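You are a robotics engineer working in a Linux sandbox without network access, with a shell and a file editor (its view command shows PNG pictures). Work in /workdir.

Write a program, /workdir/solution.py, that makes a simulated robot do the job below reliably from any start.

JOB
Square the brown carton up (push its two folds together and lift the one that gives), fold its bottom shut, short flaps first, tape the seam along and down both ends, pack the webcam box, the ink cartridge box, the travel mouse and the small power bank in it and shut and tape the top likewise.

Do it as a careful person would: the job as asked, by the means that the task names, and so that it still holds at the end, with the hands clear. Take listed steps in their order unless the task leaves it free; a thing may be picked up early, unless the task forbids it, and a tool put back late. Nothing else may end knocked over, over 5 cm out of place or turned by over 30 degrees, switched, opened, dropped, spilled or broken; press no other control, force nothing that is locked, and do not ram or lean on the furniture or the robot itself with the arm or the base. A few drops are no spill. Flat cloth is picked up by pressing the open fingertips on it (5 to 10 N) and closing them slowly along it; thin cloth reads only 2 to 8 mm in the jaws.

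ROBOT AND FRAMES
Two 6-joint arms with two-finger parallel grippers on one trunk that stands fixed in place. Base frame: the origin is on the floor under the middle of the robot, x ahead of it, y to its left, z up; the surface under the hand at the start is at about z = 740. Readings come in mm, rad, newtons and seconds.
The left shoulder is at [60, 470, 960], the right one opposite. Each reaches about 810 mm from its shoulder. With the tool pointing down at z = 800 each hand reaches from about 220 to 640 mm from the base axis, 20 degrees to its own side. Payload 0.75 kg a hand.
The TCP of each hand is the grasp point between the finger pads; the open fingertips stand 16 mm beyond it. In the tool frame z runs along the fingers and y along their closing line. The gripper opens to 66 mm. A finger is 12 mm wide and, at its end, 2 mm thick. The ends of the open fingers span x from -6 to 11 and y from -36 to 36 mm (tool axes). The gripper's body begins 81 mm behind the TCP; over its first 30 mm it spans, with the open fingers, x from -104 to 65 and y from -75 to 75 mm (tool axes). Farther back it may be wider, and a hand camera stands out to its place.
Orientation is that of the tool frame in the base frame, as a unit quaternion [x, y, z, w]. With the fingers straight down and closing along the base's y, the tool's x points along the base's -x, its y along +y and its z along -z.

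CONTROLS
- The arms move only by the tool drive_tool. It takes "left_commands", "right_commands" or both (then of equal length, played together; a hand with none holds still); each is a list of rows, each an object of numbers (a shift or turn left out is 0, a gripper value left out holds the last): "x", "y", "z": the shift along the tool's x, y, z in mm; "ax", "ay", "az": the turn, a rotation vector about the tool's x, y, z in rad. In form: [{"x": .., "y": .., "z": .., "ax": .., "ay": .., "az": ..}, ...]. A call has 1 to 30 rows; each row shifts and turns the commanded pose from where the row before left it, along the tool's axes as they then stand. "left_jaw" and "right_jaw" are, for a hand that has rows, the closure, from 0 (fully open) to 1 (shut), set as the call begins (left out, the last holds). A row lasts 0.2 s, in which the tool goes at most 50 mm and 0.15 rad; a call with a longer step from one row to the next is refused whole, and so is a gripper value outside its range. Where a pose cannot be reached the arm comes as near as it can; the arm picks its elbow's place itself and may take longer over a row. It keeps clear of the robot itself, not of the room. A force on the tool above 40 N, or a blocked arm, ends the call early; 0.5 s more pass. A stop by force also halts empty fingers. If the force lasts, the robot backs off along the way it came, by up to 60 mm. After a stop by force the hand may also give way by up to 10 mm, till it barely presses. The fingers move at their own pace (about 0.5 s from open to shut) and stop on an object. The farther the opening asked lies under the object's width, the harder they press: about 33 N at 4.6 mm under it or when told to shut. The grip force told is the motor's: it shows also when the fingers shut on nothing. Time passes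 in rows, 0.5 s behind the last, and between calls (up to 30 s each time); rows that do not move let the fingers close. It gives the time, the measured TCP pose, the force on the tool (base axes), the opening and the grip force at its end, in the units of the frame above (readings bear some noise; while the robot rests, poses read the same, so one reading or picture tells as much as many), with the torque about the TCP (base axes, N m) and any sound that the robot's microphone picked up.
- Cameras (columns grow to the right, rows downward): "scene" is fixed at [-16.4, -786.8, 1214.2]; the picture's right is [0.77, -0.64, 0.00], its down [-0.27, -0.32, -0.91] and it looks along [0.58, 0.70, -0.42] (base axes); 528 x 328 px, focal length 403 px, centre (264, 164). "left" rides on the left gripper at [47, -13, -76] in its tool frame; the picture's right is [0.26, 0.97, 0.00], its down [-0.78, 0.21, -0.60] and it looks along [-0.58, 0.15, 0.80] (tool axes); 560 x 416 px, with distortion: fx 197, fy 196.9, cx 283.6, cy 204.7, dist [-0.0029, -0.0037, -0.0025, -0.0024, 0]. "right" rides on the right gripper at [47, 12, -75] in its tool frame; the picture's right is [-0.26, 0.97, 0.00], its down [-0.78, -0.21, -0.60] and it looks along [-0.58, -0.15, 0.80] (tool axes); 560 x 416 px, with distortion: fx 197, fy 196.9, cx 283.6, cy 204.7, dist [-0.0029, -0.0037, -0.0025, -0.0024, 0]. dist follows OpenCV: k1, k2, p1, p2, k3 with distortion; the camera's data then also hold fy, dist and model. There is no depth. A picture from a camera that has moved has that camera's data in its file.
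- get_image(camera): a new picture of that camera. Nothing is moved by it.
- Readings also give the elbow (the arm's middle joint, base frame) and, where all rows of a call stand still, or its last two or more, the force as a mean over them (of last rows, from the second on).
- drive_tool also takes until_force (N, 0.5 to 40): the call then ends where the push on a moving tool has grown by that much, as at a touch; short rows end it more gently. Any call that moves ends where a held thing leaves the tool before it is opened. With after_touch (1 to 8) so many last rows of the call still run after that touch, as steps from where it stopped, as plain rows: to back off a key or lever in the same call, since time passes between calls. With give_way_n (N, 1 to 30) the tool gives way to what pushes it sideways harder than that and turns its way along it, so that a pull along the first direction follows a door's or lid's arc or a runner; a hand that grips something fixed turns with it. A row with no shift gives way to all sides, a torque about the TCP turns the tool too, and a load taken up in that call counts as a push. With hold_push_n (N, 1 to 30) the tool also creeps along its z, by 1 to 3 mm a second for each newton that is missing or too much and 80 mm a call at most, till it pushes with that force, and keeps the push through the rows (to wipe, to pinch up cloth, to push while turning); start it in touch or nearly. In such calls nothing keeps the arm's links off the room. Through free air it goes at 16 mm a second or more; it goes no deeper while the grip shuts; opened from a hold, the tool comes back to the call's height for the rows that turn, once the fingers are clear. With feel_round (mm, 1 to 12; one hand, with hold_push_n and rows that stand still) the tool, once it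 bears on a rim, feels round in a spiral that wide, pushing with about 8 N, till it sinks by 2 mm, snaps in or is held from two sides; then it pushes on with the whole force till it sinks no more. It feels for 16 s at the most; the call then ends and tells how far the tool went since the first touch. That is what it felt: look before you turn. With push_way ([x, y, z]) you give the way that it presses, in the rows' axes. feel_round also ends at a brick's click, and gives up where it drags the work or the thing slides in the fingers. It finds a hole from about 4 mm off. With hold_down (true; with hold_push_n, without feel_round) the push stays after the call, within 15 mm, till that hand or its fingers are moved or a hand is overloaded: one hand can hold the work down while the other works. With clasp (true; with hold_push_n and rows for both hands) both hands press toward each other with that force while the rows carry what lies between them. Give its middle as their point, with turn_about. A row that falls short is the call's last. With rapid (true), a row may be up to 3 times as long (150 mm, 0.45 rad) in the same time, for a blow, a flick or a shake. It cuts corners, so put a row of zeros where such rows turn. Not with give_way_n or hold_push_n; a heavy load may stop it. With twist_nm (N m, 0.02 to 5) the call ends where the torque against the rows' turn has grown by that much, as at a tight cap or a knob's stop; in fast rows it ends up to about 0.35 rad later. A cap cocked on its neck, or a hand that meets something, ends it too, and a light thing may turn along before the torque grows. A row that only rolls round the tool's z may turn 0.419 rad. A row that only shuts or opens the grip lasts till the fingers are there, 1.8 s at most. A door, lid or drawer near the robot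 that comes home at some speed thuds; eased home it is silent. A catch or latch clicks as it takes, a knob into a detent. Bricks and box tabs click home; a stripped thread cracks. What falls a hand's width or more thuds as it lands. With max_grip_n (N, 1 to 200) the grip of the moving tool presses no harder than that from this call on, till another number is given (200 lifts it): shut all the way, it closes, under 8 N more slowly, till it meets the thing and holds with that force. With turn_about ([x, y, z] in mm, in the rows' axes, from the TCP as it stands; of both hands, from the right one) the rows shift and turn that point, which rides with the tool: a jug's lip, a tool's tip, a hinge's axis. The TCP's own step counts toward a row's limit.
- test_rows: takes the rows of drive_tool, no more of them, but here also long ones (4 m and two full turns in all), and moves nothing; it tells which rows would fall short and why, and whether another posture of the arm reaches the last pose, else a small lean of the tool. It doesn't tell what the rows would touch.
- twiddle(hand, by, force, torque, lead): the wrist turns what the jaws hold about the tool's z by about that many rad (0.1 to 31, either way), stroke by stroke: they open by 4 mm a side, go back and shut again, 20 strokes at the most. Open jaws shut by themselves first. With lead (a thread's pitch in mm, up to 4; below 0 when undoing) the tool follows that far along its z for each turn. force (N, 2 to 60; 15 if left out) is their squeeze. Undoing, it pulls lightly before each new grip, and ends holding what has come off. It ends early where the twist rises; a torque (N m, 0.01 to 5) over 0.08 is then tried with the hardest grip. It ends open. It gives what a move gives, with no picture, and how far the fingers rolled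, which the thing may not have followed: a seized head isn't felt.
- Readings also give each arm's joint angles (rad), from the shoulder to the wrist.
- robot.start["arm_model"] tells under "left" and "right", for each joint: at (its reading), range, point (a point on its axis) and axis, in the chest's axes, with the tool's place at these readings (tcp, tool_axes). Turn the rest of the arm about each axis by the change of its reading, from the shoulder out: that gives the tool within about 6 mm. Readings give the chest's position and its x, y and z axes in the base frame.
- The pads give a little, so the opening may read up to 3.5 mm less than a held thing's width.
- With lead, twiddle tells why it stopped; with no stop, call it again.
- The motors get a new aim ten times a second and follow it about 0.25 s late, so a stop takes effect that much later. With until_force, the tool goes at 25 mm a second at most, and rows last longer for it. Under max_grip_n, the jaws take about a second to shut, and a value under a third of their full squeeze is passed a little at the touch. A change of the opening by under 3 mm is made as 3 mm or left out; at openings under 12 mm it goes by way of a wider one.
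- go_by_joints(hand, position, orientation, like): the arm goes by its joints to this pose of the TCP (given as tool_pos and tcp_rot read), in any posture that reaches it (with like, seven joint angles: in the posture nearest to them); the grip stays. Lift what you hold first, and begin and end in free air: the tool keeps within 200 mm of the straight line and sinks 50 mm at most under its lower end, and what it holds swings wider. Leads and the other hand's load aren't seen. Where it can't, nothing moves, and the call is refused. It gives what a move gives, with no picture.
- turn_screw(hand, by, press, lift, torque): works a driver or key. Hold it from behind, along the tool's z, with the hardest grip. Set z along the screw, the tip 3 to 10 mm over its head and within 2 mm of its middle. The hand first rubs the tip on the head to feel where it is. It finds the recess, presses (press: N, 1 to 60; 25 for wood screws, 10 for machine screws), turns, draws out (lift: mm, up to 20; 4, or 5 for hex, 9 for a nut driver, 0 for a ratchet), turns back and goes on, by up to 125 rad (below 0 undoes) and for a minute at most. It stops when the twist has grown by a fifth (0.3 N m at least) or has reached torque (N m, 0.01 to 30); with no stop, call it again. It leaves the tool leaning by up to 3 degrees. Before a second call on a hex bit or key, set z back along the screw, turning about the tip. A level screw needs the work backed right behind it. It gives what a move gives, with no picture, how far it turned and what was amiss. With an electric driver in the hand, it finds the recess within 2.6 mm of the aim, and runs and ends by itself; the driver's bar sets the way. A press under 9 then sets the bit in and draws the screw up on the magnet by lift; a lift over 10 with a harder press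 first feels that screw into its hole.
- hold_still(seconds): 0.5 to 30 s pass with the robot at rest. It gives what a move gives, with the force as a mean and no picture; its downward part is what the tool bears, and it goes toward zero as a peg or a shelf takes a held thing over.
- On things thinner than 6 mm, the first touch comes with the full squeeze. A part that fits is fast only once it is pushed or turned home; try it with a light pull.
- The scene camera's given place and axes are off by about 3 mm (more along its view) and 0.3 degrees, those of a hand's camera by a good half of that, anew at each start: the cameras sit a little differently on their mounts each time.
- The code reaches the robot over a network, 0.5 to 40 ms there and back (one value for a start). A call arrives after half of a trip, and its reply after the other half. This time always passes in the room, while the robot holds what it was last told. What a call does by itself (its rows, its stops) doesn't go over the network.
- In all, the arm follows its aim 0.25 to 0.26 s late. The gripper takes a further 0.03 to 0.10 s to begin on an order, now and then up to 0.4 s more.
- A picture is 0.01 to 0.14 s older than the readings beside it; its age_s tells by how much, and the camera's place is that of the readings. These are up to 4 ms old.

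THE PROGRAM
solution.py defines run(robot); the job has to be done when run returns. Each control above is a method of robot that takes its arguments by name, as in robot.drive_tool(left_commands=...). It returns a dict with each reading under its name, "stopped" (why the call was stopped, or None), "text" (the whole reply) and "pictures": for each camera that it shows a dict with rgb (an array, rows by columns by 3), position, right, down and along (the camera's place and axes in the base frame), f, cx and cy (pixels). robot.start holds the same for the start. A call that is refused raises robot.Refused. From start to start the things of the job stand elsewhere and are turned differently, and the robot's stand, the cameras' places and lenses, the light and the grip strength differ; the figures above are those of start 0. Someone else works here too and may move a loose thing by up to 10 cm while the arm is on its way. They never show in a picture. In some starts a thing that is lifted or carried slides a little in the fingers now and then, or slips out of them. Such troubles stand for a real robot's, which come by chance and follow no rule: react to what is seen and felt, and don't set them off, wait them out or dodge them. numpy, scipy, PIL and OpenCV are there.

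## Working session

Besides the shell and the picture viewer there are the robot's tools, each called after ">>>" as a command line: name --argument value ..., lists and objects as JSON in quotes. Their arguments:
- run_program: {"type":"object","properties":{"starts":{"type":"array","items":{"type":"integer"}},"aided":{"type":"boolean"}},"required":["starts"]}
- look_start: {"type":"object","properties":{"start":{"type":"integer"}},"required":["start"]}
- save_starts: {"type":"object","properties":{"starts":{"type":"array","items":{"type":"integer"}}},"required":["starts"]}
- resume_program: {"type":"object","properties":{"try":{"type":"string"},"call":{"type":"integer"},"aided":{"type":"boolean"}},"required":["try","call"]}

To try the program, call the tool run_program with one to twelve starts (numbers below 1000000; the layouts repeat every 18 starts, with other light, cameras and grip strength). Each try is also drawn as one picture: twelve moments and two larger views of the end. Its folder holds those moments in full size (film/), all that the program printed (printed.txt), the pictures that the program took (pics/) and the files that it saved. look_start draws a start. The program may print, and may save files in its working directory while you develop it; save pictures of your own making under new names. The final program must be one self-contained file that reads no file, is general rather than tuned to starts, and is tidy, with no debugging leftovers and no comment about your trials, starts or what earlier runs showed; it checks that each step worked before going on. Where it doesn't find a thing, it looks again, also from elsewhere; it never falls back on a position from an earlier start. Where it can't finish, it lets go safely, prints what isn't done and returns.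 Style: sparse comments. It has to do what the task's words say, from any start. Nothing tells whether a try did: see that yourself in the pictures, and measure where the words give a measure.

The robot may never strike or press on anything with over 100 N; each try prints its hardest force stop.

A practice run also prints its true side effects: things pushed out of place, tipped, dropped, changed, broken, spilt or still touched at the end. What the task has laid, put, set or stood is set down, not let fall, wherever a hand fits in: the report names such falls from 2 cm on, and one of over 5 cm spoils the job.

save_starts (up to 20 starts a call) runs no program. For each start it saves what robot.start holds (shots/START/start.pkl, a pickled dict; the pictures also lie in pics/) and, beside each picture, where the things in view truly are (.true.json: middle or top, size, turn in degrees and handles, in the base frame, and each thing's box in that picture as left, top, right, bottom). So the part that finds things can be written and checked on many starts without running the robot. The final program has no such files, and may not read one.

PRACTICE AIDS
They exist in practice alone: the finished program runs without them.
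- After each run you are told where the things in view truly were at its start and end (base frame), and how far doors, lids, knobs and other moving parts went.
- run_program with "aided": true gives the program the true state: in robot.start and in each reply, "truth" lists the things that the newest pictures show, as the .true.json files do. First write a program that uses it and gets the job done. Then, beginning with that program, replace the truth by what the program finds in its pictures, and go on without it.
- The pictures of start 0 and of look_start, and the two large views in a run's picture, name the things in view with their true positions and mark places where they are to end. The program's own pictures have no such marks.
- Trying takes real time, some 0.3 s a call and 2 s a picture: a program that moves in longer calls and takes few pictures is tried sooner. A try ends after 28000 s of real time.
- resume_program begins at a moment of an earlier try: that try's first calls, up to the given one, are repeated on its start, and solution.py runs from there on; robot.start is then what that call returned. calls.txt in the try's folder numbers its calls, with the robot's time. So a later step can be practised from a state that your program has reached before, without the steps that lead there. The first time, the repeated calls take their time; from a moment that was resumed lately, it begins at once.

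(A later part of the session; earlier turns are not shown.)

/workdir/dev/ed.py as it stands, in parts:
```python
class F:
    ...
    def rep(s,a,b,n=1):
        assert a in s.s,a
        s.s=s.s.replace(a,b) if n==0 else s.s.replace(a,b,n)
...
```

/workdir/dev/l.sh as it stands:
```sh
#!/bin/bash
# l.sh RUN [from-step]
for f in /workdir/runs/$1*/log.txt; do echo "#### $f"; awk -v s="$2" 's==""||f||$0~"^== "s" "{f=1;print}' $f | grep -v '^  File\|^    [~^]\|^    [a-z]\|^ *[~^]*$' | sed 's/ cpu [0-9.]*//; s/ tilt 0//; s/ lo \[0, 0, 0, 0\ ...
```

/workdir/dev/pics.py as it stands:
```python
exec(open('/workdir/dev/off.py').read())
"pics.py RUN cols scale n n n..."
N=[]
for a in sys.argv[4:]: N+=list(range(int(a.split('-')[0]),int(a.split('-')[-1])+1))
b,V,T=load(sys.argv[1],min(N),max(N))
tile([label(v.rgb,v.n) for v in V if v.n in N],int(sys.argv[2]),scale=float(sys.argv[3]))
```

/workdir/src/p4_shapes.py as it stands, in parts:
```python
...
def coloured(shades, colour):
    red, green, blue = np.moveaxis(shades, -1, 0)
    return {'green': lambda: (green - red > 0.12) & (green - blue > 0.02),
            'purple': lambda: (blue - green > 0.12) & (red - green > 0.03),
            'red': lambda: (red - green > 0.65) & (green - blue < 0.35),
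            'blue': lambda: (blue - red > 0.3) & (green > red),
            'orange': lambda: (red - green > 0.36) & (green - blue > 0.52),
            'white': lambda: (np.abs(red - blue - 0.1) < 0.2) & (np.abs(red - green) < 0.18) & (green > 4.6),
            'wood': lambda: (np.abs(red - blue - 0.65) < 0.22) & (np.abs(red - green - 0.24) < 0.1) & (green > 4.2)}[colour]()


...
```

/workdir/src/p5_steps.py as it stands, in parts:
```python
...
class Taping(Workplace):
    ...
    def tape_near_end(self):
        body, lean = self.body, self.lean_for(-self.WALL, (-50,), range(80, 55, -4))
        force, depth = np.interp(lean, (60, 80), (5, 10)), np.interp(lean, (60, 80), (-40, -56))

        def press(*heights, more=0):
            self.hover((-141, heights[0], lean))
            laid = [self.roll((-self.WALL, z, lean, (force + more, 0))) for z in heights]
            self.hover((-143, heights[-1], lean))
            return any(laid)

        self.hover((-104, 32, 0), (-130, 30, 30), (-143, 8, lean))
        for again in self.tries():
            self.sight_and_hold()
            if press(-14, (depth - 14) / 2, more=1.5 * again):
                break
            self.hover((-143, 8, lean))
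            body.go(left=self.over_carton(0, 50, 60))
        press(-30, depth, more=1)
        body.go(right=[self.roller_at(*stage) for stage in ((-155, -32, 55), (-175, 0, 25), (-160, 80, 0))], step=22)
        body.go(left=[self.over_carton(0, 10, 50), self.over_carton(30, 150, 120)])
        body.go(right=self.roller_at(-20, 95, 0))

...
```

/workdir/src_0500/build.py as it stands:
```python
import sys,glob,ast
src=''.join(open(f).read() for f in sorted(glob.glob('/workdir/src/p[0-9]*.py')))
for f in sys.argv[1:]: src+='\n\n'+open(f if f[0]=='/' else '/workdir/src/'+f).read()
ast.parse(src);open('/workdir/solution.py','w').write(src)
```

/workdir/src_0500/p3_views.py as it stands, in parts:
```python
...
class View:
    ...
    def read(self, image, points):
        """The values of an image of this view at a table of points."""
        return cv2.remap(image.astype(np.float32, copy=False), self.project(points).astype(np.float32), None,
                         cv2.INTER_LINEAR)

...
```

>>> resume_program --try "085_start68" --call 289 --aided true

```text
start 68: the program ran to its end; ended at 540 s after 120 calls; force stops 0; side effects: none; picture: runs/089_start68/film.png
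truly, at the start (base frame, mm): brown carton middle [303.0, -128.0, 742.0], turned -91.0 degrees; webcam box middle [599.0, 16.0, 765.0], turned 41.0 degrees; brown carton inside top [259.0, -127.0, 818.0], turned -91.0 degrees; ink cartridge box middle [499.0, 141.0, 764.0], turned 29.0 degrees; travel mouse middle [437.0, 48.0, 756.0], turned -103.0 degrees; small power bank middle [274.0, 110.0, 751.0], turned -91.0 degrees; brown carton back top flap middle [389.0, -279.0, 751.0], turned to 0.0 degrees (shut 90.0, open 0.0); brown carton back wall middle [300.0, -278.0, 751.0], turned to 178.0 degrees (shut 90.0, open 0.0); brown carton front top flap middle [392.0, -130.0, 742.0], turned to 0.0 degrees (shut 90.0, open 0.0); brown carton left top flap middle [389.0, -94.0, 748.0], turned to 0.0 degrees (shut 90.0, open 0.0); brown carton left wall middle [304.0, -93.0, 748.0], turned to 2.0 degrees (shut 90.0, open 0.0); brown carton back bottom flap middle [211.0, -276.0, 751.0], turned to 0.0 degrees (shut 90.0, open 0.0); brown carton front bottom flap middle [215.0, -126.0, 742.0], turned to 0.0 degrees (shut 90.0, open 0.0); brown carton left bottom flap middle [219.0, -91.0, 748.0], turned to 0.0 degrees (shut 90.0, open 0.0); blue tape gun middle [432.0, -560.0, 769.0], turned 34.0 degrees
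truly, at the end (base frame, mm): brown carton middle [340.0, -137.0, 866.0], turned -32.0 degrees; webcam box middle [569.0, 157.0, 765.0], turned -65.0 degrees; brown carton inside top [381.0, -72.0, 911.0], turned -32.0 degrees; ink cartridge box middle [423.0, 280.0, 764.0], turned -11.0 degrees; travel mouse middle [292.0, 297.0, 756.0], turned -179.0 degrees; small power bank middle [536.0, 304.0, 751.0], turned 90.0 degrees; brown carton front bottom flap middle [360.0, -105.0, 917.0], turned to 90.3 degrees (shut 90.0, open 0.0); brown carton left bottom flap middle [320.0, -36.0, 913.0], turned to 90.2 degrees (shut 90.0, open 0.0); brown carton right bottom flap middle [447.0, -111.0, 913.0], turned to 90.3 degrees (shut 90.0, open 0.0); brown carton left wall middle [289.0, -14.0, 866.0], turned to 87.6 degrees (shut 90.0, open 0.0); brown carton back bottom flap middle [407.0, -42.0, 917.0], turned to 90.3 degrees (shut 90.0, open 0.0); brown carton right wall middle [478.0, -133.0, 866.0], turned to 87.6 degrees (shut 90.0, open 0.0); brown carton back wall middle [427.0, -10.0, 866.0], turned to 92.4 degrees (shut 90.0, open 0.0); brown carton front top flap middle [340.0, -137.0, 778.0], turned to 0.5 degrees (shut 90.0, open 0.0); brown carton left top flap middle [289.0, -14.0, 782.0], turned to 0.0 degrees (shut 90.0, open 0.0); brown carton right top flap middle [478.0, -133.0, 782.0], turned to 0.0 degrees (shut 90.0, open 0.0)
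truly, parts that move: brown carton back top flap turns from 90 (shut) to 0 (open) degrees: 0 at the start, -2 to 3.7 on the way, 0.8 at the end; brown carton back wall turns from 90 (shut) to 0 (open) degrees: 178 at the start, 45 to 178 on the way, 92.4 at the end; brown carton front top flap turns from 90 (shut) to 0 (open) degrees: 0 at the start, -0.9 to 3.5 on the way, 0.5 at the end; brown carton left top flap turns from 90 (shut) to 0 (open) degrees: 0 at the start, 0 to 0 on the way, 0 at the end; brown carton left wall turns from 90 (shut) to 0 (open) degrees: 2 at the start, 2 to 135 on the way, 87.6 at the end; brown carton back bottom flap turns from 90 (shut) to 0 (open) degrees: 0 at the start, -11.4 to 90.3 on the way, 90.3 at the end; brown carton front bottom flap turns from 90 (shut) to 0 (open) degrees: 0 at the start, -2 to 90.3 on the way, 90.3 at the end; brown carton left bottom flap turns from 90 (shut) to 0 (open) degrees: 0 at the start, 0 to 150.4 on the way, 90.2 at the end
```

>>> resume_program --try "085_start54" --call 271 --aided true

```text
start 54: the program ran to its end; ended at 523 s after 125 calls; force stops 0; side effects: none; picture: runs/090_start54/film.png
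truly, at the start (base frame, mm): brown carton middle [432.0, -212.0, 742.0], turned -89.0 degrees; webcam box middle [571.0, 35.0, 765.0], turned 45.0 degrees; brown carton inside top [387.0, -213.0, 818.0], turned -89.0 degrees; ink cartridge box middle [605.0, 148.0, 764.0], turned -34.0 degrees; travel mouse middle [428.0, -31.0, 756.0], turned 2.0 degrees; small power bank middle [442.0, 138.0, 751.0], turned -98.0 degrees; brown carton back wall middle [435.0, -361.0, 751.0], turned to 178.0 degrees (shut 90.0, open 0.0); brown carton back bottom flap middle [346.0, -363.0, 751.0], turned to 0.0 degrees (shut 90.0, open 0.0); brown carton front bottom flap middle [343.0, -213.0, 742.0], turned to 0.0 degrees (shut 90.0, open 0.0); brown carton left bottom flap middle [346.0, -178.0, 748.0], turned to 0.0 degrees (shut 90.0, open 0.0); brown carton left wall middle [431.0, -176.0, 748.0], turned to 2.0 degrees (shut 90.0, open 0.0); brown carton right bottom flap middle [351.0, -398.0, 744.0], turned to -0.0 degrees (shut 90.0, open 0.0); brown carton right wall middle [436.0, -397.0, 744.0], turned to 2.0 degrees (shut 90.0, open 0.0); brown carton back top flap middle [524.0, -359.0, 751.0], turned to 0.0 degrees (shut 90.0, open 0.0); brown carton front top flap middle [520.0, -210.0, 742.0], turned to 0.0 degrees (shut 90.0, open 0.0); brown carton left top flap middle [516.0, -175.0, 748.0], turned to 0.0 degrees (shut 90.0, open 0.0)
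truly, at the end (base frame, mm): brown carton middle [334.0, -131.0, 866.0], turned -31.0 degrees; webcam box middle [335.0, 293.0, 765.0], turned -91.0 degrees; brown carton inside top [373.0, -65.0, 911.0], turned -31.0 degrees; ink cartridge box middle [605.0, 148.0, 764.0], turned -34.0 degrees; travel mouse middle [531.0, 291.0, 756.0], turned -3.0 degrees; small power bank middle [431.0, 293.0, 751.0], turned 90.0 degrees; brown carton front bottom flap middle [353.0, -98.0, 917.0], turned to 90.3 degrees (shut 90.0, open 0.0); brown carton left bottom flap middle [312.0, -30.0, 913.0], turned to 90.0 degrees (shut 90.0, open 0.0); brown carton left wall middle [280.0, -9.0, 866.0], turned to 88.0 degrees (shut 90.0, open 0.0); brown carton right bottom flap middle [439.0, -104.0, 913.0], turned to 90.0 degrees (shut 90.0, open 0.0); brown carton back bottom flap middle [398.0, -35.0, 917.0], turned to 90.1 degrees (shut 90.0, open 0.0); brown carton back wall middle [417.0, -2.0, 866.0], turned to 92.0 degrees (shut 90.0, open 0.0); brown carton right wall middle [471.0, -125.0, 866.0], turned to 88.0 degrees (shut 90.0, open 0.0); brown carton front top flap middle [334.0, -131.0, 778.0], turned to -0.2 degrees (shut 90.0, open 0.0); brown carton left top flap middle [280.0, -9.0, 782.0], turned to 0.0 degrees (shut 90.0, open 0.0); brown carton back top flap middle [417.0, -3.0, 778.0], turned to 1.1 degrees (shut 90.0, open 0.0)
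truly, parts that move: brown carton back wall turns from 90 (shut) to 0 (open) degrees: 178 at the start, 45 to 178 on the way, 92 at the end; brown carton back bottom flap turns from 90 (shut) to 0 (open) degrees: 0 at the start, -10.4 to 90.4 on the way, 90.1 at the end; brown carton front bottom flap turns from 90 (shut) to 0 (open) degrees: 0 at the start, -3.1 to 90.4 on the way, 90.3 at the end; brown carton left bottom flap turns from 90 (shut) to 0 (open) degrees: 0 at the start, 0 to 149 on the way, 90 at the end; brown carton left wall turns from 90 (shut) to 0 (open) degrees: 2 at the start, 2 to 135 on the way, 88 at the end; brown carton right bottom flap turns from 90 (shut) to 0 (open) degrees: -0 at the start, -0 to 145.6 on the way, 90 at the end; brown carton right wall turns from 90 (shut) to 0 (open) degrees: 2 at the start, 2 to 135 on the way, 88 at the end; brown carton back top flap turns from 90 (shut) to 0 (open) degrees: 0 at the start, -1.3 to 3.3 on the way, 1.1 at the end
```

```bash
cd /workdir && dev/l.sh 089 | grep -v '^ b '; dev/l.sh 090 | grep -v '^ b '
```

```text
#### /workdir/runs/089_start68/log.txt

 289 386s straddle height 1
== seal call 289 clock 385.7 real 0
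 293 387s locate q 0.54 [382. -78. 866.5] yaw -32.7 sh 90 up [90,90,90,90]  err [ 0. -1.] -0.1
 296 391s gun at [ 364.4 -626.4] 33 true [365.0,-627.0,769.0]
 313 421s gun q 0.65 seen [113. 12. 56.] was [113. -10. 54.] piv 43/50 lean 3 side 7  err true [112. 13. 56.] box [-1. -1.] 0.3
 313 421s hang piv 50 [36. 3. -6.] F 28.2
 319 426s gun q 0.47 seen [145. 2. 11.] was [145. 2. 12.] piv 50/50 lean -6 side -0  err true [142. 2. 12.] box [-1. 0.] -0.3
 323 431s roll [124,-41,-6,[-5.0,0.0]] rip [121. 2. -39.] op 22.0  err true [126. 2. -41.] box [-1. 0.] -0.3
 325 432s roll [124,-21,-6,[-6.0,0.0]] rip [114. -2. -23.] op 22.5  err true [126. -3. -28.] box [-1. 0.] -0.3
 327 434s roll [124,0,-6,[-7.0,0.0]] rip [110. 0. -1.] op 23.0  err true [124. -1. -6.] box [-1. 0.] -0.3
 329 435s roll [124,22.0,-6,[-8.0,0.0]] rip [65. 9. 37.] op 21.8  err true [64. 8. 34.] box [-1. 0.] -0.3
 334 437s gun q 0.62 seen [117. -3. 28.] was [117. -2. 30.] piv 50/50 lean -0 side 1  err true [95. -0. 29.] box [-19. 10.] 0.7
 336 440s roll [92,12,0,[0,-15]] rip [100. -0. 12.] op 21.8
 337 442s roll [25,12,0,[0,-15]] rip [39. -1. 11.] op 21.8
 340 445s gun q 0.58 seen [21. -8. 15.] was [21. -4. 11.] piv 50/49 lean 2 side 1  err true [14. -5. 13.] box [-3. 4.] -0.9
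 345 449s gun q 0.59 seen [20. 2. 32.] was [20. 1. 35.] piv 49/49 lean -1 side 5  err true [12. 1. 33.] box [-4. 4.] -1.2
 349 453s roll [35,12,0,[0,-15]] rip [43. 8. 11.] op 21.8
 350 455s roll [-39,12,0,[0,-15]] rip [-26. 4. 11.] op 21.8
 352 455s gun q 0.53 seen [-26. -8. 7.] was [-26. 2. 11.] piv 49/46 lean 2 side -2  err true [-36. -4. 12.] box [-4. 3.] -1.7
 357 459s gun q 0.55 seen [-25. -1. 32.] was [-25. -2. 28.] piv 46/46 lean -0 side 2  err true [-37. 3. 34.] box [-5. 5.] -0.9
 359 462s roll [-29,12,0,[0,-15]] rip [-20. 2. 11.] op 21.8
 360 463s roll [-100,12,0,[0,-15]] rip [-86. 3. 11.] op 21.8
 361 465s roll [-119.0,12,0,[0,-15]] - [-109. 1. 11.] op 21.8
 367 476s gun q 0.57 seen [-138. 9. 7.] was [-142. 3. 8.] piv 46/48 lean 80 side 5  err true [-152. 6. 7.] box [-4. 5.] -0.9
 374 488s roll [-124,-14,80,[10.0,0.0]] rip [-111. 3. -17.] op 22.0  err true [-124. 1. -20.] box [-2. 1.] -1.2
 376 489s roll [-124,-35.0,80,[10.0,0.0]] rip [-108. 2. -32.] op 22.0  err true [-124. -4. -41.] box [-3. 1.] -1.2
 383 496s roll [-124,-30,80,[11.0,0.0]] rip [-107. 1. -24.] op 22.2  err true [-124. -5. -33.] box [-4. 1.] -1.1
 385 497s roll [-124,-56.0,80,[11.0,0.0]] rip [-104. 1. -42.] op 22.5  err true [-123. -6. -54.] box [-4. 1.] -1.2
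 !! 390 504.7 ['heard: snap']
== close call 400 clock 528.4 real 165
 405 536s locate q 0.42 [385.5 -75.2 866.5] yaw -32.4 sh 90 up [90,90,90,90]  err [ 2. -1.7] -0.2
 405 536s tape [64,212,60]
== tip call 409 clock 539.9 real 176
end call 409 clock 539.9 real 176

#### /workdir/runs/090_start54/log.txt

 271 362s straddle height -1
== seal call 271 clock 362.4 real 0
 275 364s locate q 0.53 [373.5 -68.8 866.5] yaw -31.4 sh 90 up [90,90,90,90]  err [0.5 1.7] 0.2
 278 368s gun at [ 399.7 -571.4] -1 true [395.0,-573.0,769.0]
 293 398s gun q 0.52 seen [115. 6. 57.] was [115. -9. 53.] piv 43/48 lean 3 side 6  err true [110. 0. 58.] box [1. 1.] -0.0
 293 398s hang piv 46 [ 40. 5. -14.] F 19.7
 301 405s gun q 0.42 seen [145. -1. 13.] was [145. -0. 14.] piv 48/48 lean -10 side -0  err true [143. -3. 16.] box [3. 3.] -0.6
 305 410s roll [124,-41,-10,[-5.0,0.0]] - [116. 1. -41.] op 22.4  err true [126. -2. -44.] box [3. 3.] -0.6
 307 411s roll [124,-21,-10,[-6.0,0.0]] - [107. -2. -23.] op 23.2  err true [126. -5. -30.] box [3. 3.] -0.6
 312 414s gun q 0.43 seen [146. -2. 7.] was [147. -1. 10.] piv 48/47 lean -10 side -0  err true [145. -5. 10.] box [2. 2.] -0.4
 315 418s roll [124,-41,-10,[-6.0,0.0]] rip [106. 3. -36.] op 23.6  err true [127. -1. -41.] box [2. 2.] -0.4
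 317 419s roll [124,-21,-10,[-8.0,0.0]] rip [102. -1. -20.] op 24.2  err true [125. -6. -25.] box [2. 2.] -0.4
 319 420s roll [124,0,-10,[-8.0,0.0]] rip [93. 2. 10.] op 25.0  err true [124. -4. 2.] box [2. 2.] -0.4
 321 421s roll [124,22.0,-10,[-10.0,0.0]] - [53. 8. 43.] op 21.8  err true [50. -1. 43.] box [2. 2.] -0.2
 327 425s gun q 0.51 seen [97. -6. 32.] was [97. 2. 33.] piv 47/45 lean -0 side 1  err true [92. -8. 34.] box [1. 1.] 0.3
 329 428s roll [92,12,0,[0,-15]] rip [103. 1. 10.] op 21.8
 !! 330 429.5 ['heard: rip,rip']
 330 430s roll [25,12,0,[0,-15]] rip,rip [41. 1. 11.] op 21.8
 333 433s gun q 0.41 seen [39. -8. 13.] was [39. 1. 11.] piv 45/43 lean 2 side -0  err true [ 35. -11. 12.] box [ 1. -1.] -0.4
 338 436s gun q 0.43 seen [39. 1. 27.] was [39. 3. 34.] piv 43/42 lean 0 side 4  err true [34. -1. 34.] box [-1. -2.] 0.0
 342 441s roll [35,12,0,[0,-15]] rip [44. 5. 6.] op 21.8
 343 443s roll [-39,12,0,[0,-15]] rip [-25. 4. 6.] op 21.8
 345 443s gun q 0.47 seen [-26. -2. 6.] was [-26. 3. 6.] piv 42/41 lean 2 side -1  err true [-32. -2. 12.] box [ 1. -2.] -0.5
 346 446s roll [-100,12,0,[0,-15]] rip [-86. 2. 6.] op 21.8
 347 447s roll [-119.0,12,0,[0,-15]] rip [-111. 1. 6.] op 21.8
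 352 456s gun q 0.51 seen [-148. 5. 11.] was [-141. 6. 10.] piv 41/40 lean 80 side -2  err true [-152. -2. 9.] box [-2. 2.] 2.4
 360 470s roll [-124,-14,80,[10.0,0.0]] rip [-102. 2. -6.] op 25.8  err true [-130. -33. -46.] box [-0. 0.] -0.9
 362 471s roll [-124,-35.0,80,[10.0,0.0]] - [-98. 0. -26.] op 26.8  err true [-132. -41. -71.] box [-1. 0.] -1.0
 370 479s roll [-124,-30,80,[11.0,0.0]] - [-97. 1. -24.] op 26.8  err true [-131. -41. -69.] box [-1. 0.] -1.0
 372 481s roll [-124,-56.0,80,[11.0,0.0]] - [-93. -0. -45.] op 27.6  err true [-134. -50. -98.] box [-2. 0.] -1.1
 !! 375 483.1 ['heard: snap']
== close call 387 clock 510.3 real 188
 392 520s locate q 0.41 [379.7 -67.6 866.5] yaw -31.0 sh 90 up [90,90,90,90]  err [ 4.2 -0.8] 0.1
 392 520s tape [60,212,72]
== tip call 396 clock 522.9 real 199
end call 396 clock 522.9 real 199
```

```bash
cd /workdir && export OMP_NUM_THREADS=1 OPENBLAS_NUM_THREADS=1 && python dev/pics.py 090_start54 3 0.8 359 361 363 371 373 390 391 392 351
```

```text
(no output)
```

View /workdir/v/a.png

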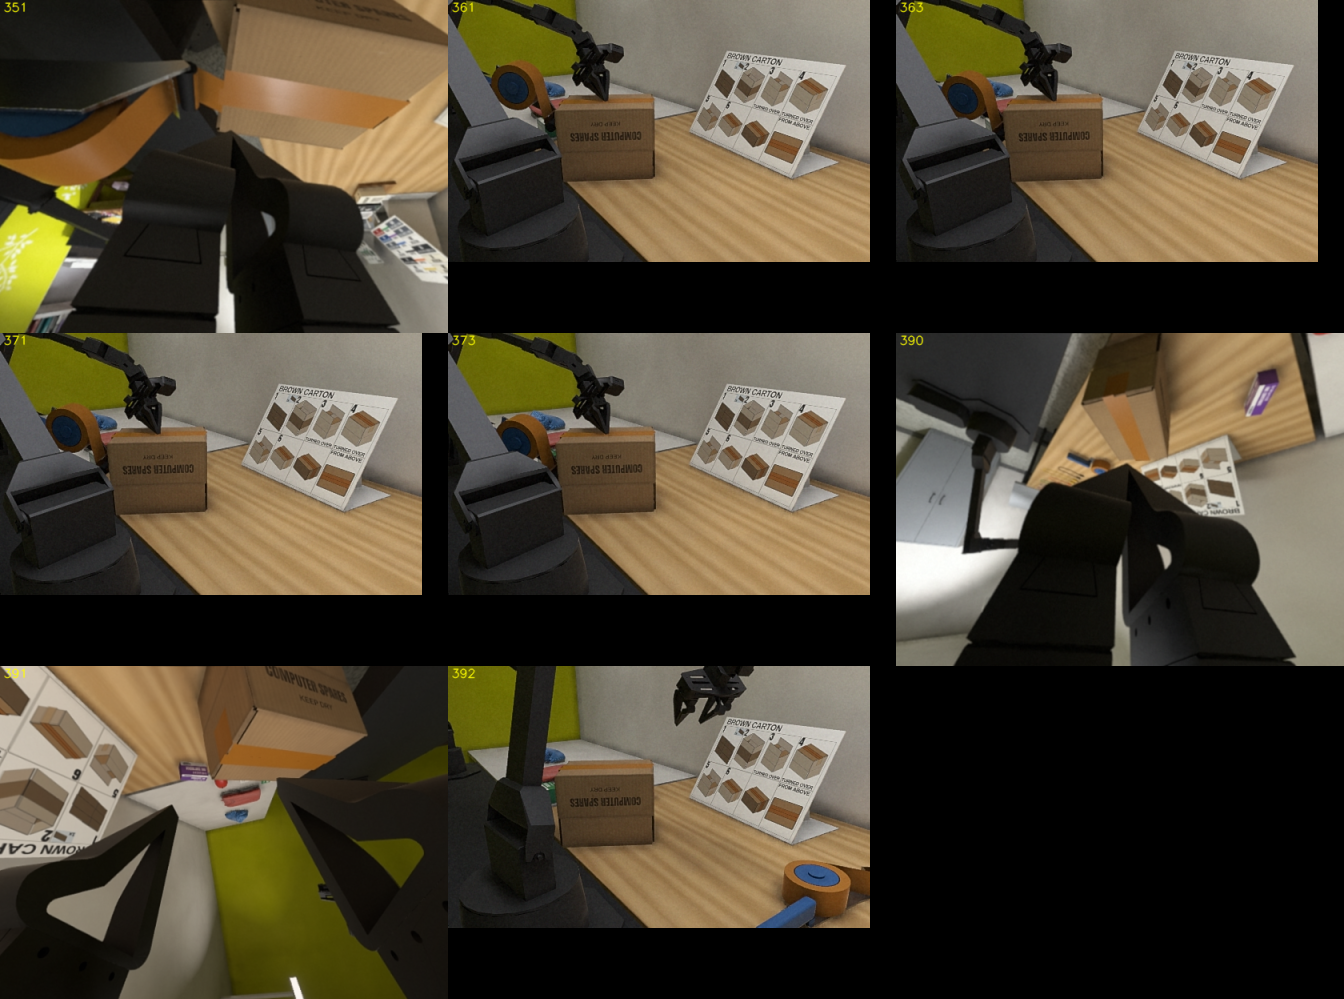

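```bash
cd /workdir && export OMP_NUM_THREADS=1 OPENBLAS_NUM_THREADS=1 && cat > /tmp/e1.py <<'EOF'
exec(open('dev/ed.py').read())
with F('src/p5_steps.py') as f:
    f.rep('''        force, depth = np.interp(lean, (60, 80), (5, 10)), np.interp(lean, (60, 80), (-40, -56))
''','''        firm = np.clip(0.37 * body.reply['right_finger_force'], 7, 10)
        force, depth = np.interp(lean, (60, 80), (5, firm)), np.interp(lean, (60, 80), (-40, -56))
''')
with F('src/p4_shapes.py') as f:
    f.rep('''            'orange': lambda: (red - green > 0.36) & (green - blue > 0.52),
''','')
EOF
grep -n "orange" src/p*.py; python /tmp/e1.py; python src/build.py; awk 'length>120{print FILENAME": "FNR": "length}' src/p*.py; python - <<'EOF'
import ast,re
s=open('/workdir/solution.py').read();t=ast.parse(s)
names=[n.name for n in ast.walk(t) if isinstance(n,(ast.FunctionDef,ast.ClassDef))]+[x.id for n in ast.walk(t) if isinstance(n,ast.Assign) for tg in n.targets for x in ast.walk(tg) if isinstance(x,ast.Name) and x.id.isupper()]
print([n for n in set(names) if len(re.findall(r'\b%s\b'%n,s))<2])
print([a for a in set(re.findall(r'self\.(\w+)',s)) if len(re.findall(r'\b%s\b'%a,s))<2])
EOF
python -m pyflakes solution.py 2>&1 | head; wc solution.py; cat src/p3_views.py; sed -n 1,150p src/p4_shapes.py
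```

```text
src/p4_shapes.py:255:            'orange': lambda: (red - green > 0.36) & (green - blue > 0.52),
src/p1_geometry.py: 204: 123
src/p2_body.py: 143: 121
src/p4_shapes.py: 256: 126
src/p5_steps.py: 98: 125
src/p5_steps.py: 110: 123
src/p5_steps.py: 122: 124
src/p5_steps.py: 171: 121
src/p5_steps.py: 214: 126
src/p5_steps.py: 475: 124
src/p5_steps.py: 523: 122
src/p5_steps.py: 543: 122
src/p5_steps.py: 547: 122
src/p5_steps.py: 568: 129
src/p5_steps.py: 720: 122
src/p5_steps.py: 762: 128
src/p5_steps.py: 792: 121
src/p5_steps.py: 806: 124
src/p5_steps.py: 930: 122
src/p5_steps.py: 957: 132
[]
[]
python3.13: No module named pyflakes
 1975 10996 95895 solution.py


# ---------------------------------------------------------------- pictures

class View:
    """A picture without distortion, with its camera's calibrated pose."""

    def __init__(self, body, camera, picture):
        self.camera = camera
        self.focal = vec(picture['f'], picture.get('fy', picture['f']))
        self.centre = vec(picture['cx'], picture['cy']) - 0.5
        lens = np.r_[np.c_[np.diag(self.focal), self.centre], [EZ]]
        self.rgb = cv2.undistort(np.maximum(picture['rgb'], 1), lens, vec(*picture.get('dist', [0] * 5)))
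        self.given = vec(*picture['position']), frame(vec(*picture['along']), vec(*picture['down']))
        self.joints = {hand: body.joints(hand) for hand in HANDS}
        self.openings = {hand: body.opening(hand) for hand in HANDS}
        self.gain = body.gains[camera]
        self.place(body)
        self.clear = self.unhidden(body)
        self.blurred = {}

    def place(self, body):
        pose, mount = self.given, body.scene_mount
        if self.camera in HANDS:
            arm = body.arms[self.camera]
            pose, mount = arm.carry(pose, self.joints[self.camera], arm.offsets), arm.mount
        self.position, self.axes = pose[0] + pose[1] @ mount[:3], pose[1] @ rot(mount[3:])

    def project(self, points):
        local = (points - self.position) @ self.axes
        depth = local[..., 2:]
        return np.where(depth > 5, self.centre + self.focal * local[..., :2] / np.maximum(depth, 5), -1e4)

    def rays(self, pixels):
        flat = (pixels - self.centre) / self.focal
        return unit(np.c_[flat, np.ones(len(flat))] @ self.axes.T)

    def outline(self, points):
        """The outline of a convex lump, cut off in front of the camera."""
        depth = (points - self.position) @ self.axes[:, 2] - 10
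        cuts = [a + (b - a) * da / (da - db) for (a, da), (b, db) in combinations(zip(points, depth), 2)
                if da * db < 0] if depth.min() < 0 else []
        points = np.array(list(points[depth > 0]) + cuts)
        return cv2.convexHull(self.project(points).round().astype(np.int32)) if len(points) else None

    def unhidden(self, body):
        hidden = (self.rgb.max(axis=2) == 0).astype(np.uint8)
        for hand, arm in body.arms.items():
            _, points, pose = arm.chain(self.joints[hand] + arm.offsets)
            parts = [placed(part, pose) for part in hand_parts(self.openings[hand])]
            if hand == self.camera:
                parts = parts[:2]
            else:
                link = corners((-32, 32), (-32, 32), (-32, 32))
                parts += [np.r_[points[1] + link, points[2] + link], np.r_[points[2] + link, points[3] + link]]
            for outline in map(self.outline, parts):
                if outline is not None:
                    cv2.fillConvexPoly(hidden, outline, 1)
        hidden[[0, -1]] = hidden[:, [0, -1]] = 1
        return cv2.dilate(hidden, np.ones((7, 7), np.uint8)) == 0

    def read(self, image, points):
        """The values of an image of this view at a table of points."""
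        return cv2.remap(image.astype(np.float32, copy=False), self.project(points).astype(np.float32), None,
                         cv2.INTER_LINEAR)

    def shades(self):
        return np.log(cv2.GaussianBlur(self.rgb * self.gain, None, 0.8) + 6).astype(np.float32)

    def edges(self, blur):
        """Thin edges as vectors at twice their normal's angle, spread over some pixels."""
        if not self.blurred:
            channels = self.shades() @ vec((0.3, 0.5, 0.2), (1.5, 0, -1.5), (1, -2, 1)).T
            dy, dx = np.gradient(channels, axis=(0, 1))
            field = ((dx + 1j * dy) ** 2).sum(axis=2)
            power, across = np.abs(field).astype(np.float32), np.exp(0.5j * np.angle(field))
            grid = np.dstack(np.meshgrid(*map(np.arange, power.shape[::-1])))
            beside = [cv2.remap(power, (grid + side * np.dstack([across.real, across.imag])).astype(np.float32), None,
                                cv2.INTER_LINEAR) for side in (1, -1)]
            field *= self.clear * (power >= np.maximum(*beside)) / (power + 0.022 ** 2)
            self.blurred[0] = np.dstack([field.real, field.imag]).astype(np.float32)
        if blur not in self.blurred:
            self.blurred[blur] = cv2.GaussianBlur(self.blurred[0], None, blur) * np.float32(2.5 * blur)
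        return self.blurred[blur]


def matches(views):
    """Pixels of pairs of views that show the same spot."""
    sift, found = cv2.SIFT_create(2500, 4, 0.012), []
    for view in views:
        grey = cv2.resize(cv2.cvtColor(view.rgb, cv2.COLOR_RGB2GRAY), None, fx=2, fy=2, interpolation=cv2.INTER_CUBIC)
        keys, marks = sift.detectAndCompute(grey, cv2.resize(view.clear.astype(np.uint8), None, fx=2, fy=2))
        if len(keys) > 20:
            pixels = np.array([key.pt for key in keys]) / 2 - 0.375
            found.append((view, pixels, np.sqrt(marks / marks.sum(axis=1, keepdims=True))))
    pairs = []
    for (a, pixels_a, marks_a), (b, pixels_b, marks_b) in combinations(found, 2):
        unlike = 2 - 2 * marks_a @ marks_b.T
        nearest = np.partition(unlike, 1, axis=1)
        good = nearest[:, 0] < 0.55 * nearest[:, 1]
        pa, pb = pixels_a[good], pixels_b[unlike.argmin(axis=1)[good]]
        good = np.abs(parallax_error(a, b, pa, pb)) < 30
        if good.sum() >= 12:
            pa, pb = pa[good], pb[good]
            good = cv2.findEssentialMat((pa - a.centre) / a.focal, (pb - b.centre) / b.focal, np.eye(3), cv2.RANSAC,
                                        0.999, 0.005)[1]
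            if good is not None and good.sum() >= 10:
                good = np.flatnonzero(good)
                good = good[::len(good) // 80 + 1]
                pairs.append((a, b, pa[good], pb[good]))
    return pairs


def parallax_error(a, b, pixels_a, pixels_b):
    """By how many pixels the rays of two views miss each other."""
    base, rays_a, rays_b = unit(a.position - b.position), a.rays(pixels_a), b.rays(pixels_b)
    normal = np.cross(base, rays_a)
    return 200 * (normal * rays_b).sum(axis=1) / np.sqrt((normal ** 2 + np.cross(base, rays_b) ** 2).sum(axis=1) + 1e-4)


def triangulate(a, b, pixels_a, pixels_b):
    rays_a, rays_b = a.rays(pixels_a), b.rays(pixels_b)
    normal = np.cross(rays_a, rays_b)
    spread = (normal ** 2).sum(axis=1)
    range_ = (np.cross(b.position - a.position, rays_b) * normal).sum(axis=1) / (spread + 1e-9)
    good = (spread > 0.02) & (np.abs(parallax_error(a, b, pixels_a, pixels_b)) < 0.7)
    return (a.position + range_[:, None] * rays_a)[good]


def calibrate(body, views):
    """Finds the joint offsets and camera mounts under which all views agree, and gives the points seen twice."""
    spread = np.r_[np.tile([1, 0.6, 0.6, 2.5, 1, 2.5, 2, 2, 4, 0.2, 0.2, 0.2], 2), 3, 3, 6, 0.3, 0.3, 0.3]
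    pairs = matches(views)
    if sum(len(pair[2]) for pair in pairs) < 200:
        raise Setback('too little is seen twice')

    def errors(x):
        left, right = body.arms.values()
        left.offsets, left.mount, right.offsets, right.mount, body.scene_mount = (x * spread).reshape(5, 6)
        for view in views:
            view.place(body)
        return np.concatenate([parallax_error(*pair) for pair in pairs])

    x = np.zeros(len(spread))
    for scale in np.r_[np.geomspace(8, 0.4, 14), [0.4] * 4]:
        error = errors(x)
        slope = np.array([(errors(x + 0.01 * step) - error) / 0.01 for step in np.eye(len(x))]).T
        weighted = slope.T / (1 + (error / scale) ** 2) / (4 * scale ** 2)
        x -= np.linalg.solve(weighted @ slope + np.eye(len(x)), weighted @ error + x)
    errors(x)
    return np.concatenate([triangulate(*pair) for pair in pairs])


# ---------------------------------------------------------------- shapes and their fitting

class Lump:
    """A convex solid."""

    def __init__(self, points):
        hull = ConvexHull(points)
        face, corner = np.nonzero(hull.neighbors > np.arange(len(hull.neighbors))[:, None])
        self.points, self.planes, self.sides = points, hull.equations, (face, hull.neighbors[face, corner])
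        self.ends = points[hull.simplices[face[:, None], (corner[:, None] + [1, 2]) % 3]]
        self.sharp = (self.planes[self.sides[0], :3] * self.planes[self.sides[1], :3]).sum(axis=1) < 0.5

    def lines(self, eye):
        facing = self.planes @ np.r_[eye, 1] > 0
        a, b = facing[self.sides[0]], facing[self.sides[1]]
        return self.ends[(a != b) | (a & self.sharp)]

    def hides(self, points, eye):
        height = points @ self.planes[:, :3].T + self.planes[:, 3] + 0.2
        slope = (eye - points) @ self.planes[:, :3].T
        crossing = -height / np.where(np.abs(slope) < 1e-9, 1e-9, slope)
        return np.where(slope < 0, crossing, 0.008).max(axis=1) < np.where(slope < 0, 1, crossing).min(axis=1)


def sheet(*quad):
    quad = vec(*quad)
    half = 0.5 * unit(np.cross(quad[1] - quad[0], quad[3] - quad[0]))
    return Lump(np.r_[quad + half, quad - half])


def drum(x, y, radius, heights):
    return Lump(vec(*(vec(x, y, z) + radius * toward(angle) for z in heights for angle in range(0, 360, 12))))


def trace(view, lumps, pose, screens=()):
    """Points on the edges that the view would see, and the vectors that its edge field should have there."""
    eye = (view.position - pose[0]) @ pose[1]
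    lines = np.concatenate([lump.lines(eye) for lump in lumps])
    pixels = view.project(placed(lines, pose))
    run = (pixels[:, 1] - pixels[:, 0]) @ [1, 1j]
    length = np.where((np.abs(pixels) < 2000).all(axis=(1, 2)), np.abs(run), 0)
    marks, reach = np.arange(0, length.sum(), 2.5), np.cumsum(length)
    line = np.searchsorted(reach, marks, 'right').clip(0, len(lines) - 1)
    share = ((reach[line] - marks) / length[line])[:, None]
    points = share * lines[line, 0] + (1 - share) * lines[line, 1]
    for lump in list(lumps) + list(screens):
        seen = ~lump.hides(points, eye)
        points, line = points[seen], line[seen]
    points = placed(points, pose)
    pixels = view.project(points).round().astype(int)
    kept = np.flatnonzero((pixels >= 0).all(axis=1) & (pixels < view.clear.shape[::-1]).all(axis=1))
    kept = kept[view.clear[pixels[kept, 1], pixels[kept, 0]]]
    kept = kept[np.unique(pixels[kept] // 3 @ [1, 1000], return_index=True)[1]]
    normal = -(run[line[kept]] / length[line[kept]]) ** 2
    return points[kept], np.c_[normal.real, normal.imag]


def support(views, lumps, pose, moves=np.zeros((1, 6)), grain=2.0, screens=()):
    """How well the edges show after each move (shift and turn), and how many points tell."""
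    turns = Rotation.from_rotvec(moves[:, 3:], degrees=True).as_matrix()
    total, count = np.zeros(len(moves)), 0
    for view in views:
        points, normals = trace(view, lumps, pose, screens)
        if len(points) < 5:
            continue
        every = len(points) * len(moves) // 150000 + 1
        blur = np.clip(grain * view.focal[0] / norm(points.mean(axis=0) - view.position), 1.1, 8)
        tried = (points[::every] - pose[0]) @ turns.transpose(0, 2, 1) + (pose[0] + moves[:, None, :3])
        field = view.read(view.edges(1.1 * 1.5 ** np.round(np.log(blur / 1.1) / np.log(1.5))), tried)
        total += len(points) * (field * normals[::every]).sum(axis=2).clip(-0.3, 0.9).mean(axis=1)
        count += len(points)
    return total / (count + 10), count


def fit(views, lumps, pose, freedom, screens=()):
    """Moves the shape within its freedom (rows of greatest shift and turn) to where its edges show best."""
    size = np.concatenate([lump.points for lump in lumps]).std(axis=0).max()
    reach = np.linalg.norm(freedom * np.repeat([1, np.radians(1.5 * size)], 3), axis=1)
    dice = np.random.default_rng(0)

    def best(pose, grain, span, number):
        shares = np.minimum(1, span / reach)
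        count = int(np.clip(np.prod(np.maximum(1, 2.4 * shares * reach / grain)), 250, 25000))
        moves = np.r_[np.zeros((1, len(reach))), dice.uniform(-1, 1, (count, len(reach)))] * shares
        scores = support(views, lumps, pose, moves @ freedom, grain, screens)[0]
        for _ in range(number):
            move = moves[scores.argmax()]
            scores[(np.abs(moves - move) * reach).max(axis=1) < 2.5 * grain] = -1
            move = move @ freedom
            yield pose[0] + move[:3], rot(move[3:]) @ pose[1]

    coarse, found = np.clip(reach.max() / 5, 2.5, 9), []
    for guess in best(pose, coarse, reach.max(), 1 + int(min(reach.max() / 12, 5))):
        for grain, span in ((0.6 * coarse, 1.5 * coarse), (2, coarse), (1, 2.5)):
            guess = next(best(guess, grain, span, 1))
        found.append((guess, support(views, lumps, guess, screens=screens)[0][0]))
    return max(found, key=lambda result: result[1])


def sliding(shift, turn):
    return np.diag(vec(shift, shift, 0, 0, 0, turn))[[0, 1, 5]]


@dataclass(frozen=True)
class Carton:
    """The tube's axis is z. Flaps are in the order -x, +x, +y, -y; those at +z are the upper ones."""
    pose: tuple
    shear: float = 90
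    upper: tuple = (0, 0, 0, 0)
    lower: tuple = (0, 0, 0, 0)

    @classmethod
    def lying(cls, spot, yaw, shear=90, **flaps):
        """On the table with its +y wall, whose middle is at the spot."""
        along = toward(yaw)
        centre = vec(*spot[:2], TABLE + 3.7 + 75 * sin(shear)) + 75 * cos(shear) * along
        return cls((centre, np.c_[along, -EZ, np.cross(EZ, along)]), shear, **flaps)

    @classmethod
    def standing(cls, spot, yaw, taped):
        return cls((vec(*spot[:2], TABLE + (52.4 if taped else 126.5)), rot(EZ, yaw)), 90 if taped else 96,
                   lower=(90 * taped,) * 4)

    @property
    def yaw(self):
        return heading(self.pose[1][:, 0])

    @property
    def upright(self):
        return self.pose[1][2, 2] > 0.5

    @property
    def shut(self):
        return min(self.upper[2:]) > 62

    @property
    def spot(self):
        return vec(*(self.pose[0] - 75 * cos(self.shear) * self.pose[1][:, 0])[:2], TABLE)

    def rim(self, x, y, z=0):
        """A point, measured from the middle of the upper rim."""
        return placed(vec(x, y, 50.5 + z), self.pose)

    def flap_way(self, index, angle):
        """The direction from the hinge of an upper flap to its edge, when it is folded in by the angle."""
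        return self.pose[1] @ (cos(angle) * EZ + sin(angle) * (EX, -EX, -EY, EY)[index])

    def on_flap(self, index, angle, out, along=0, off=0):
```

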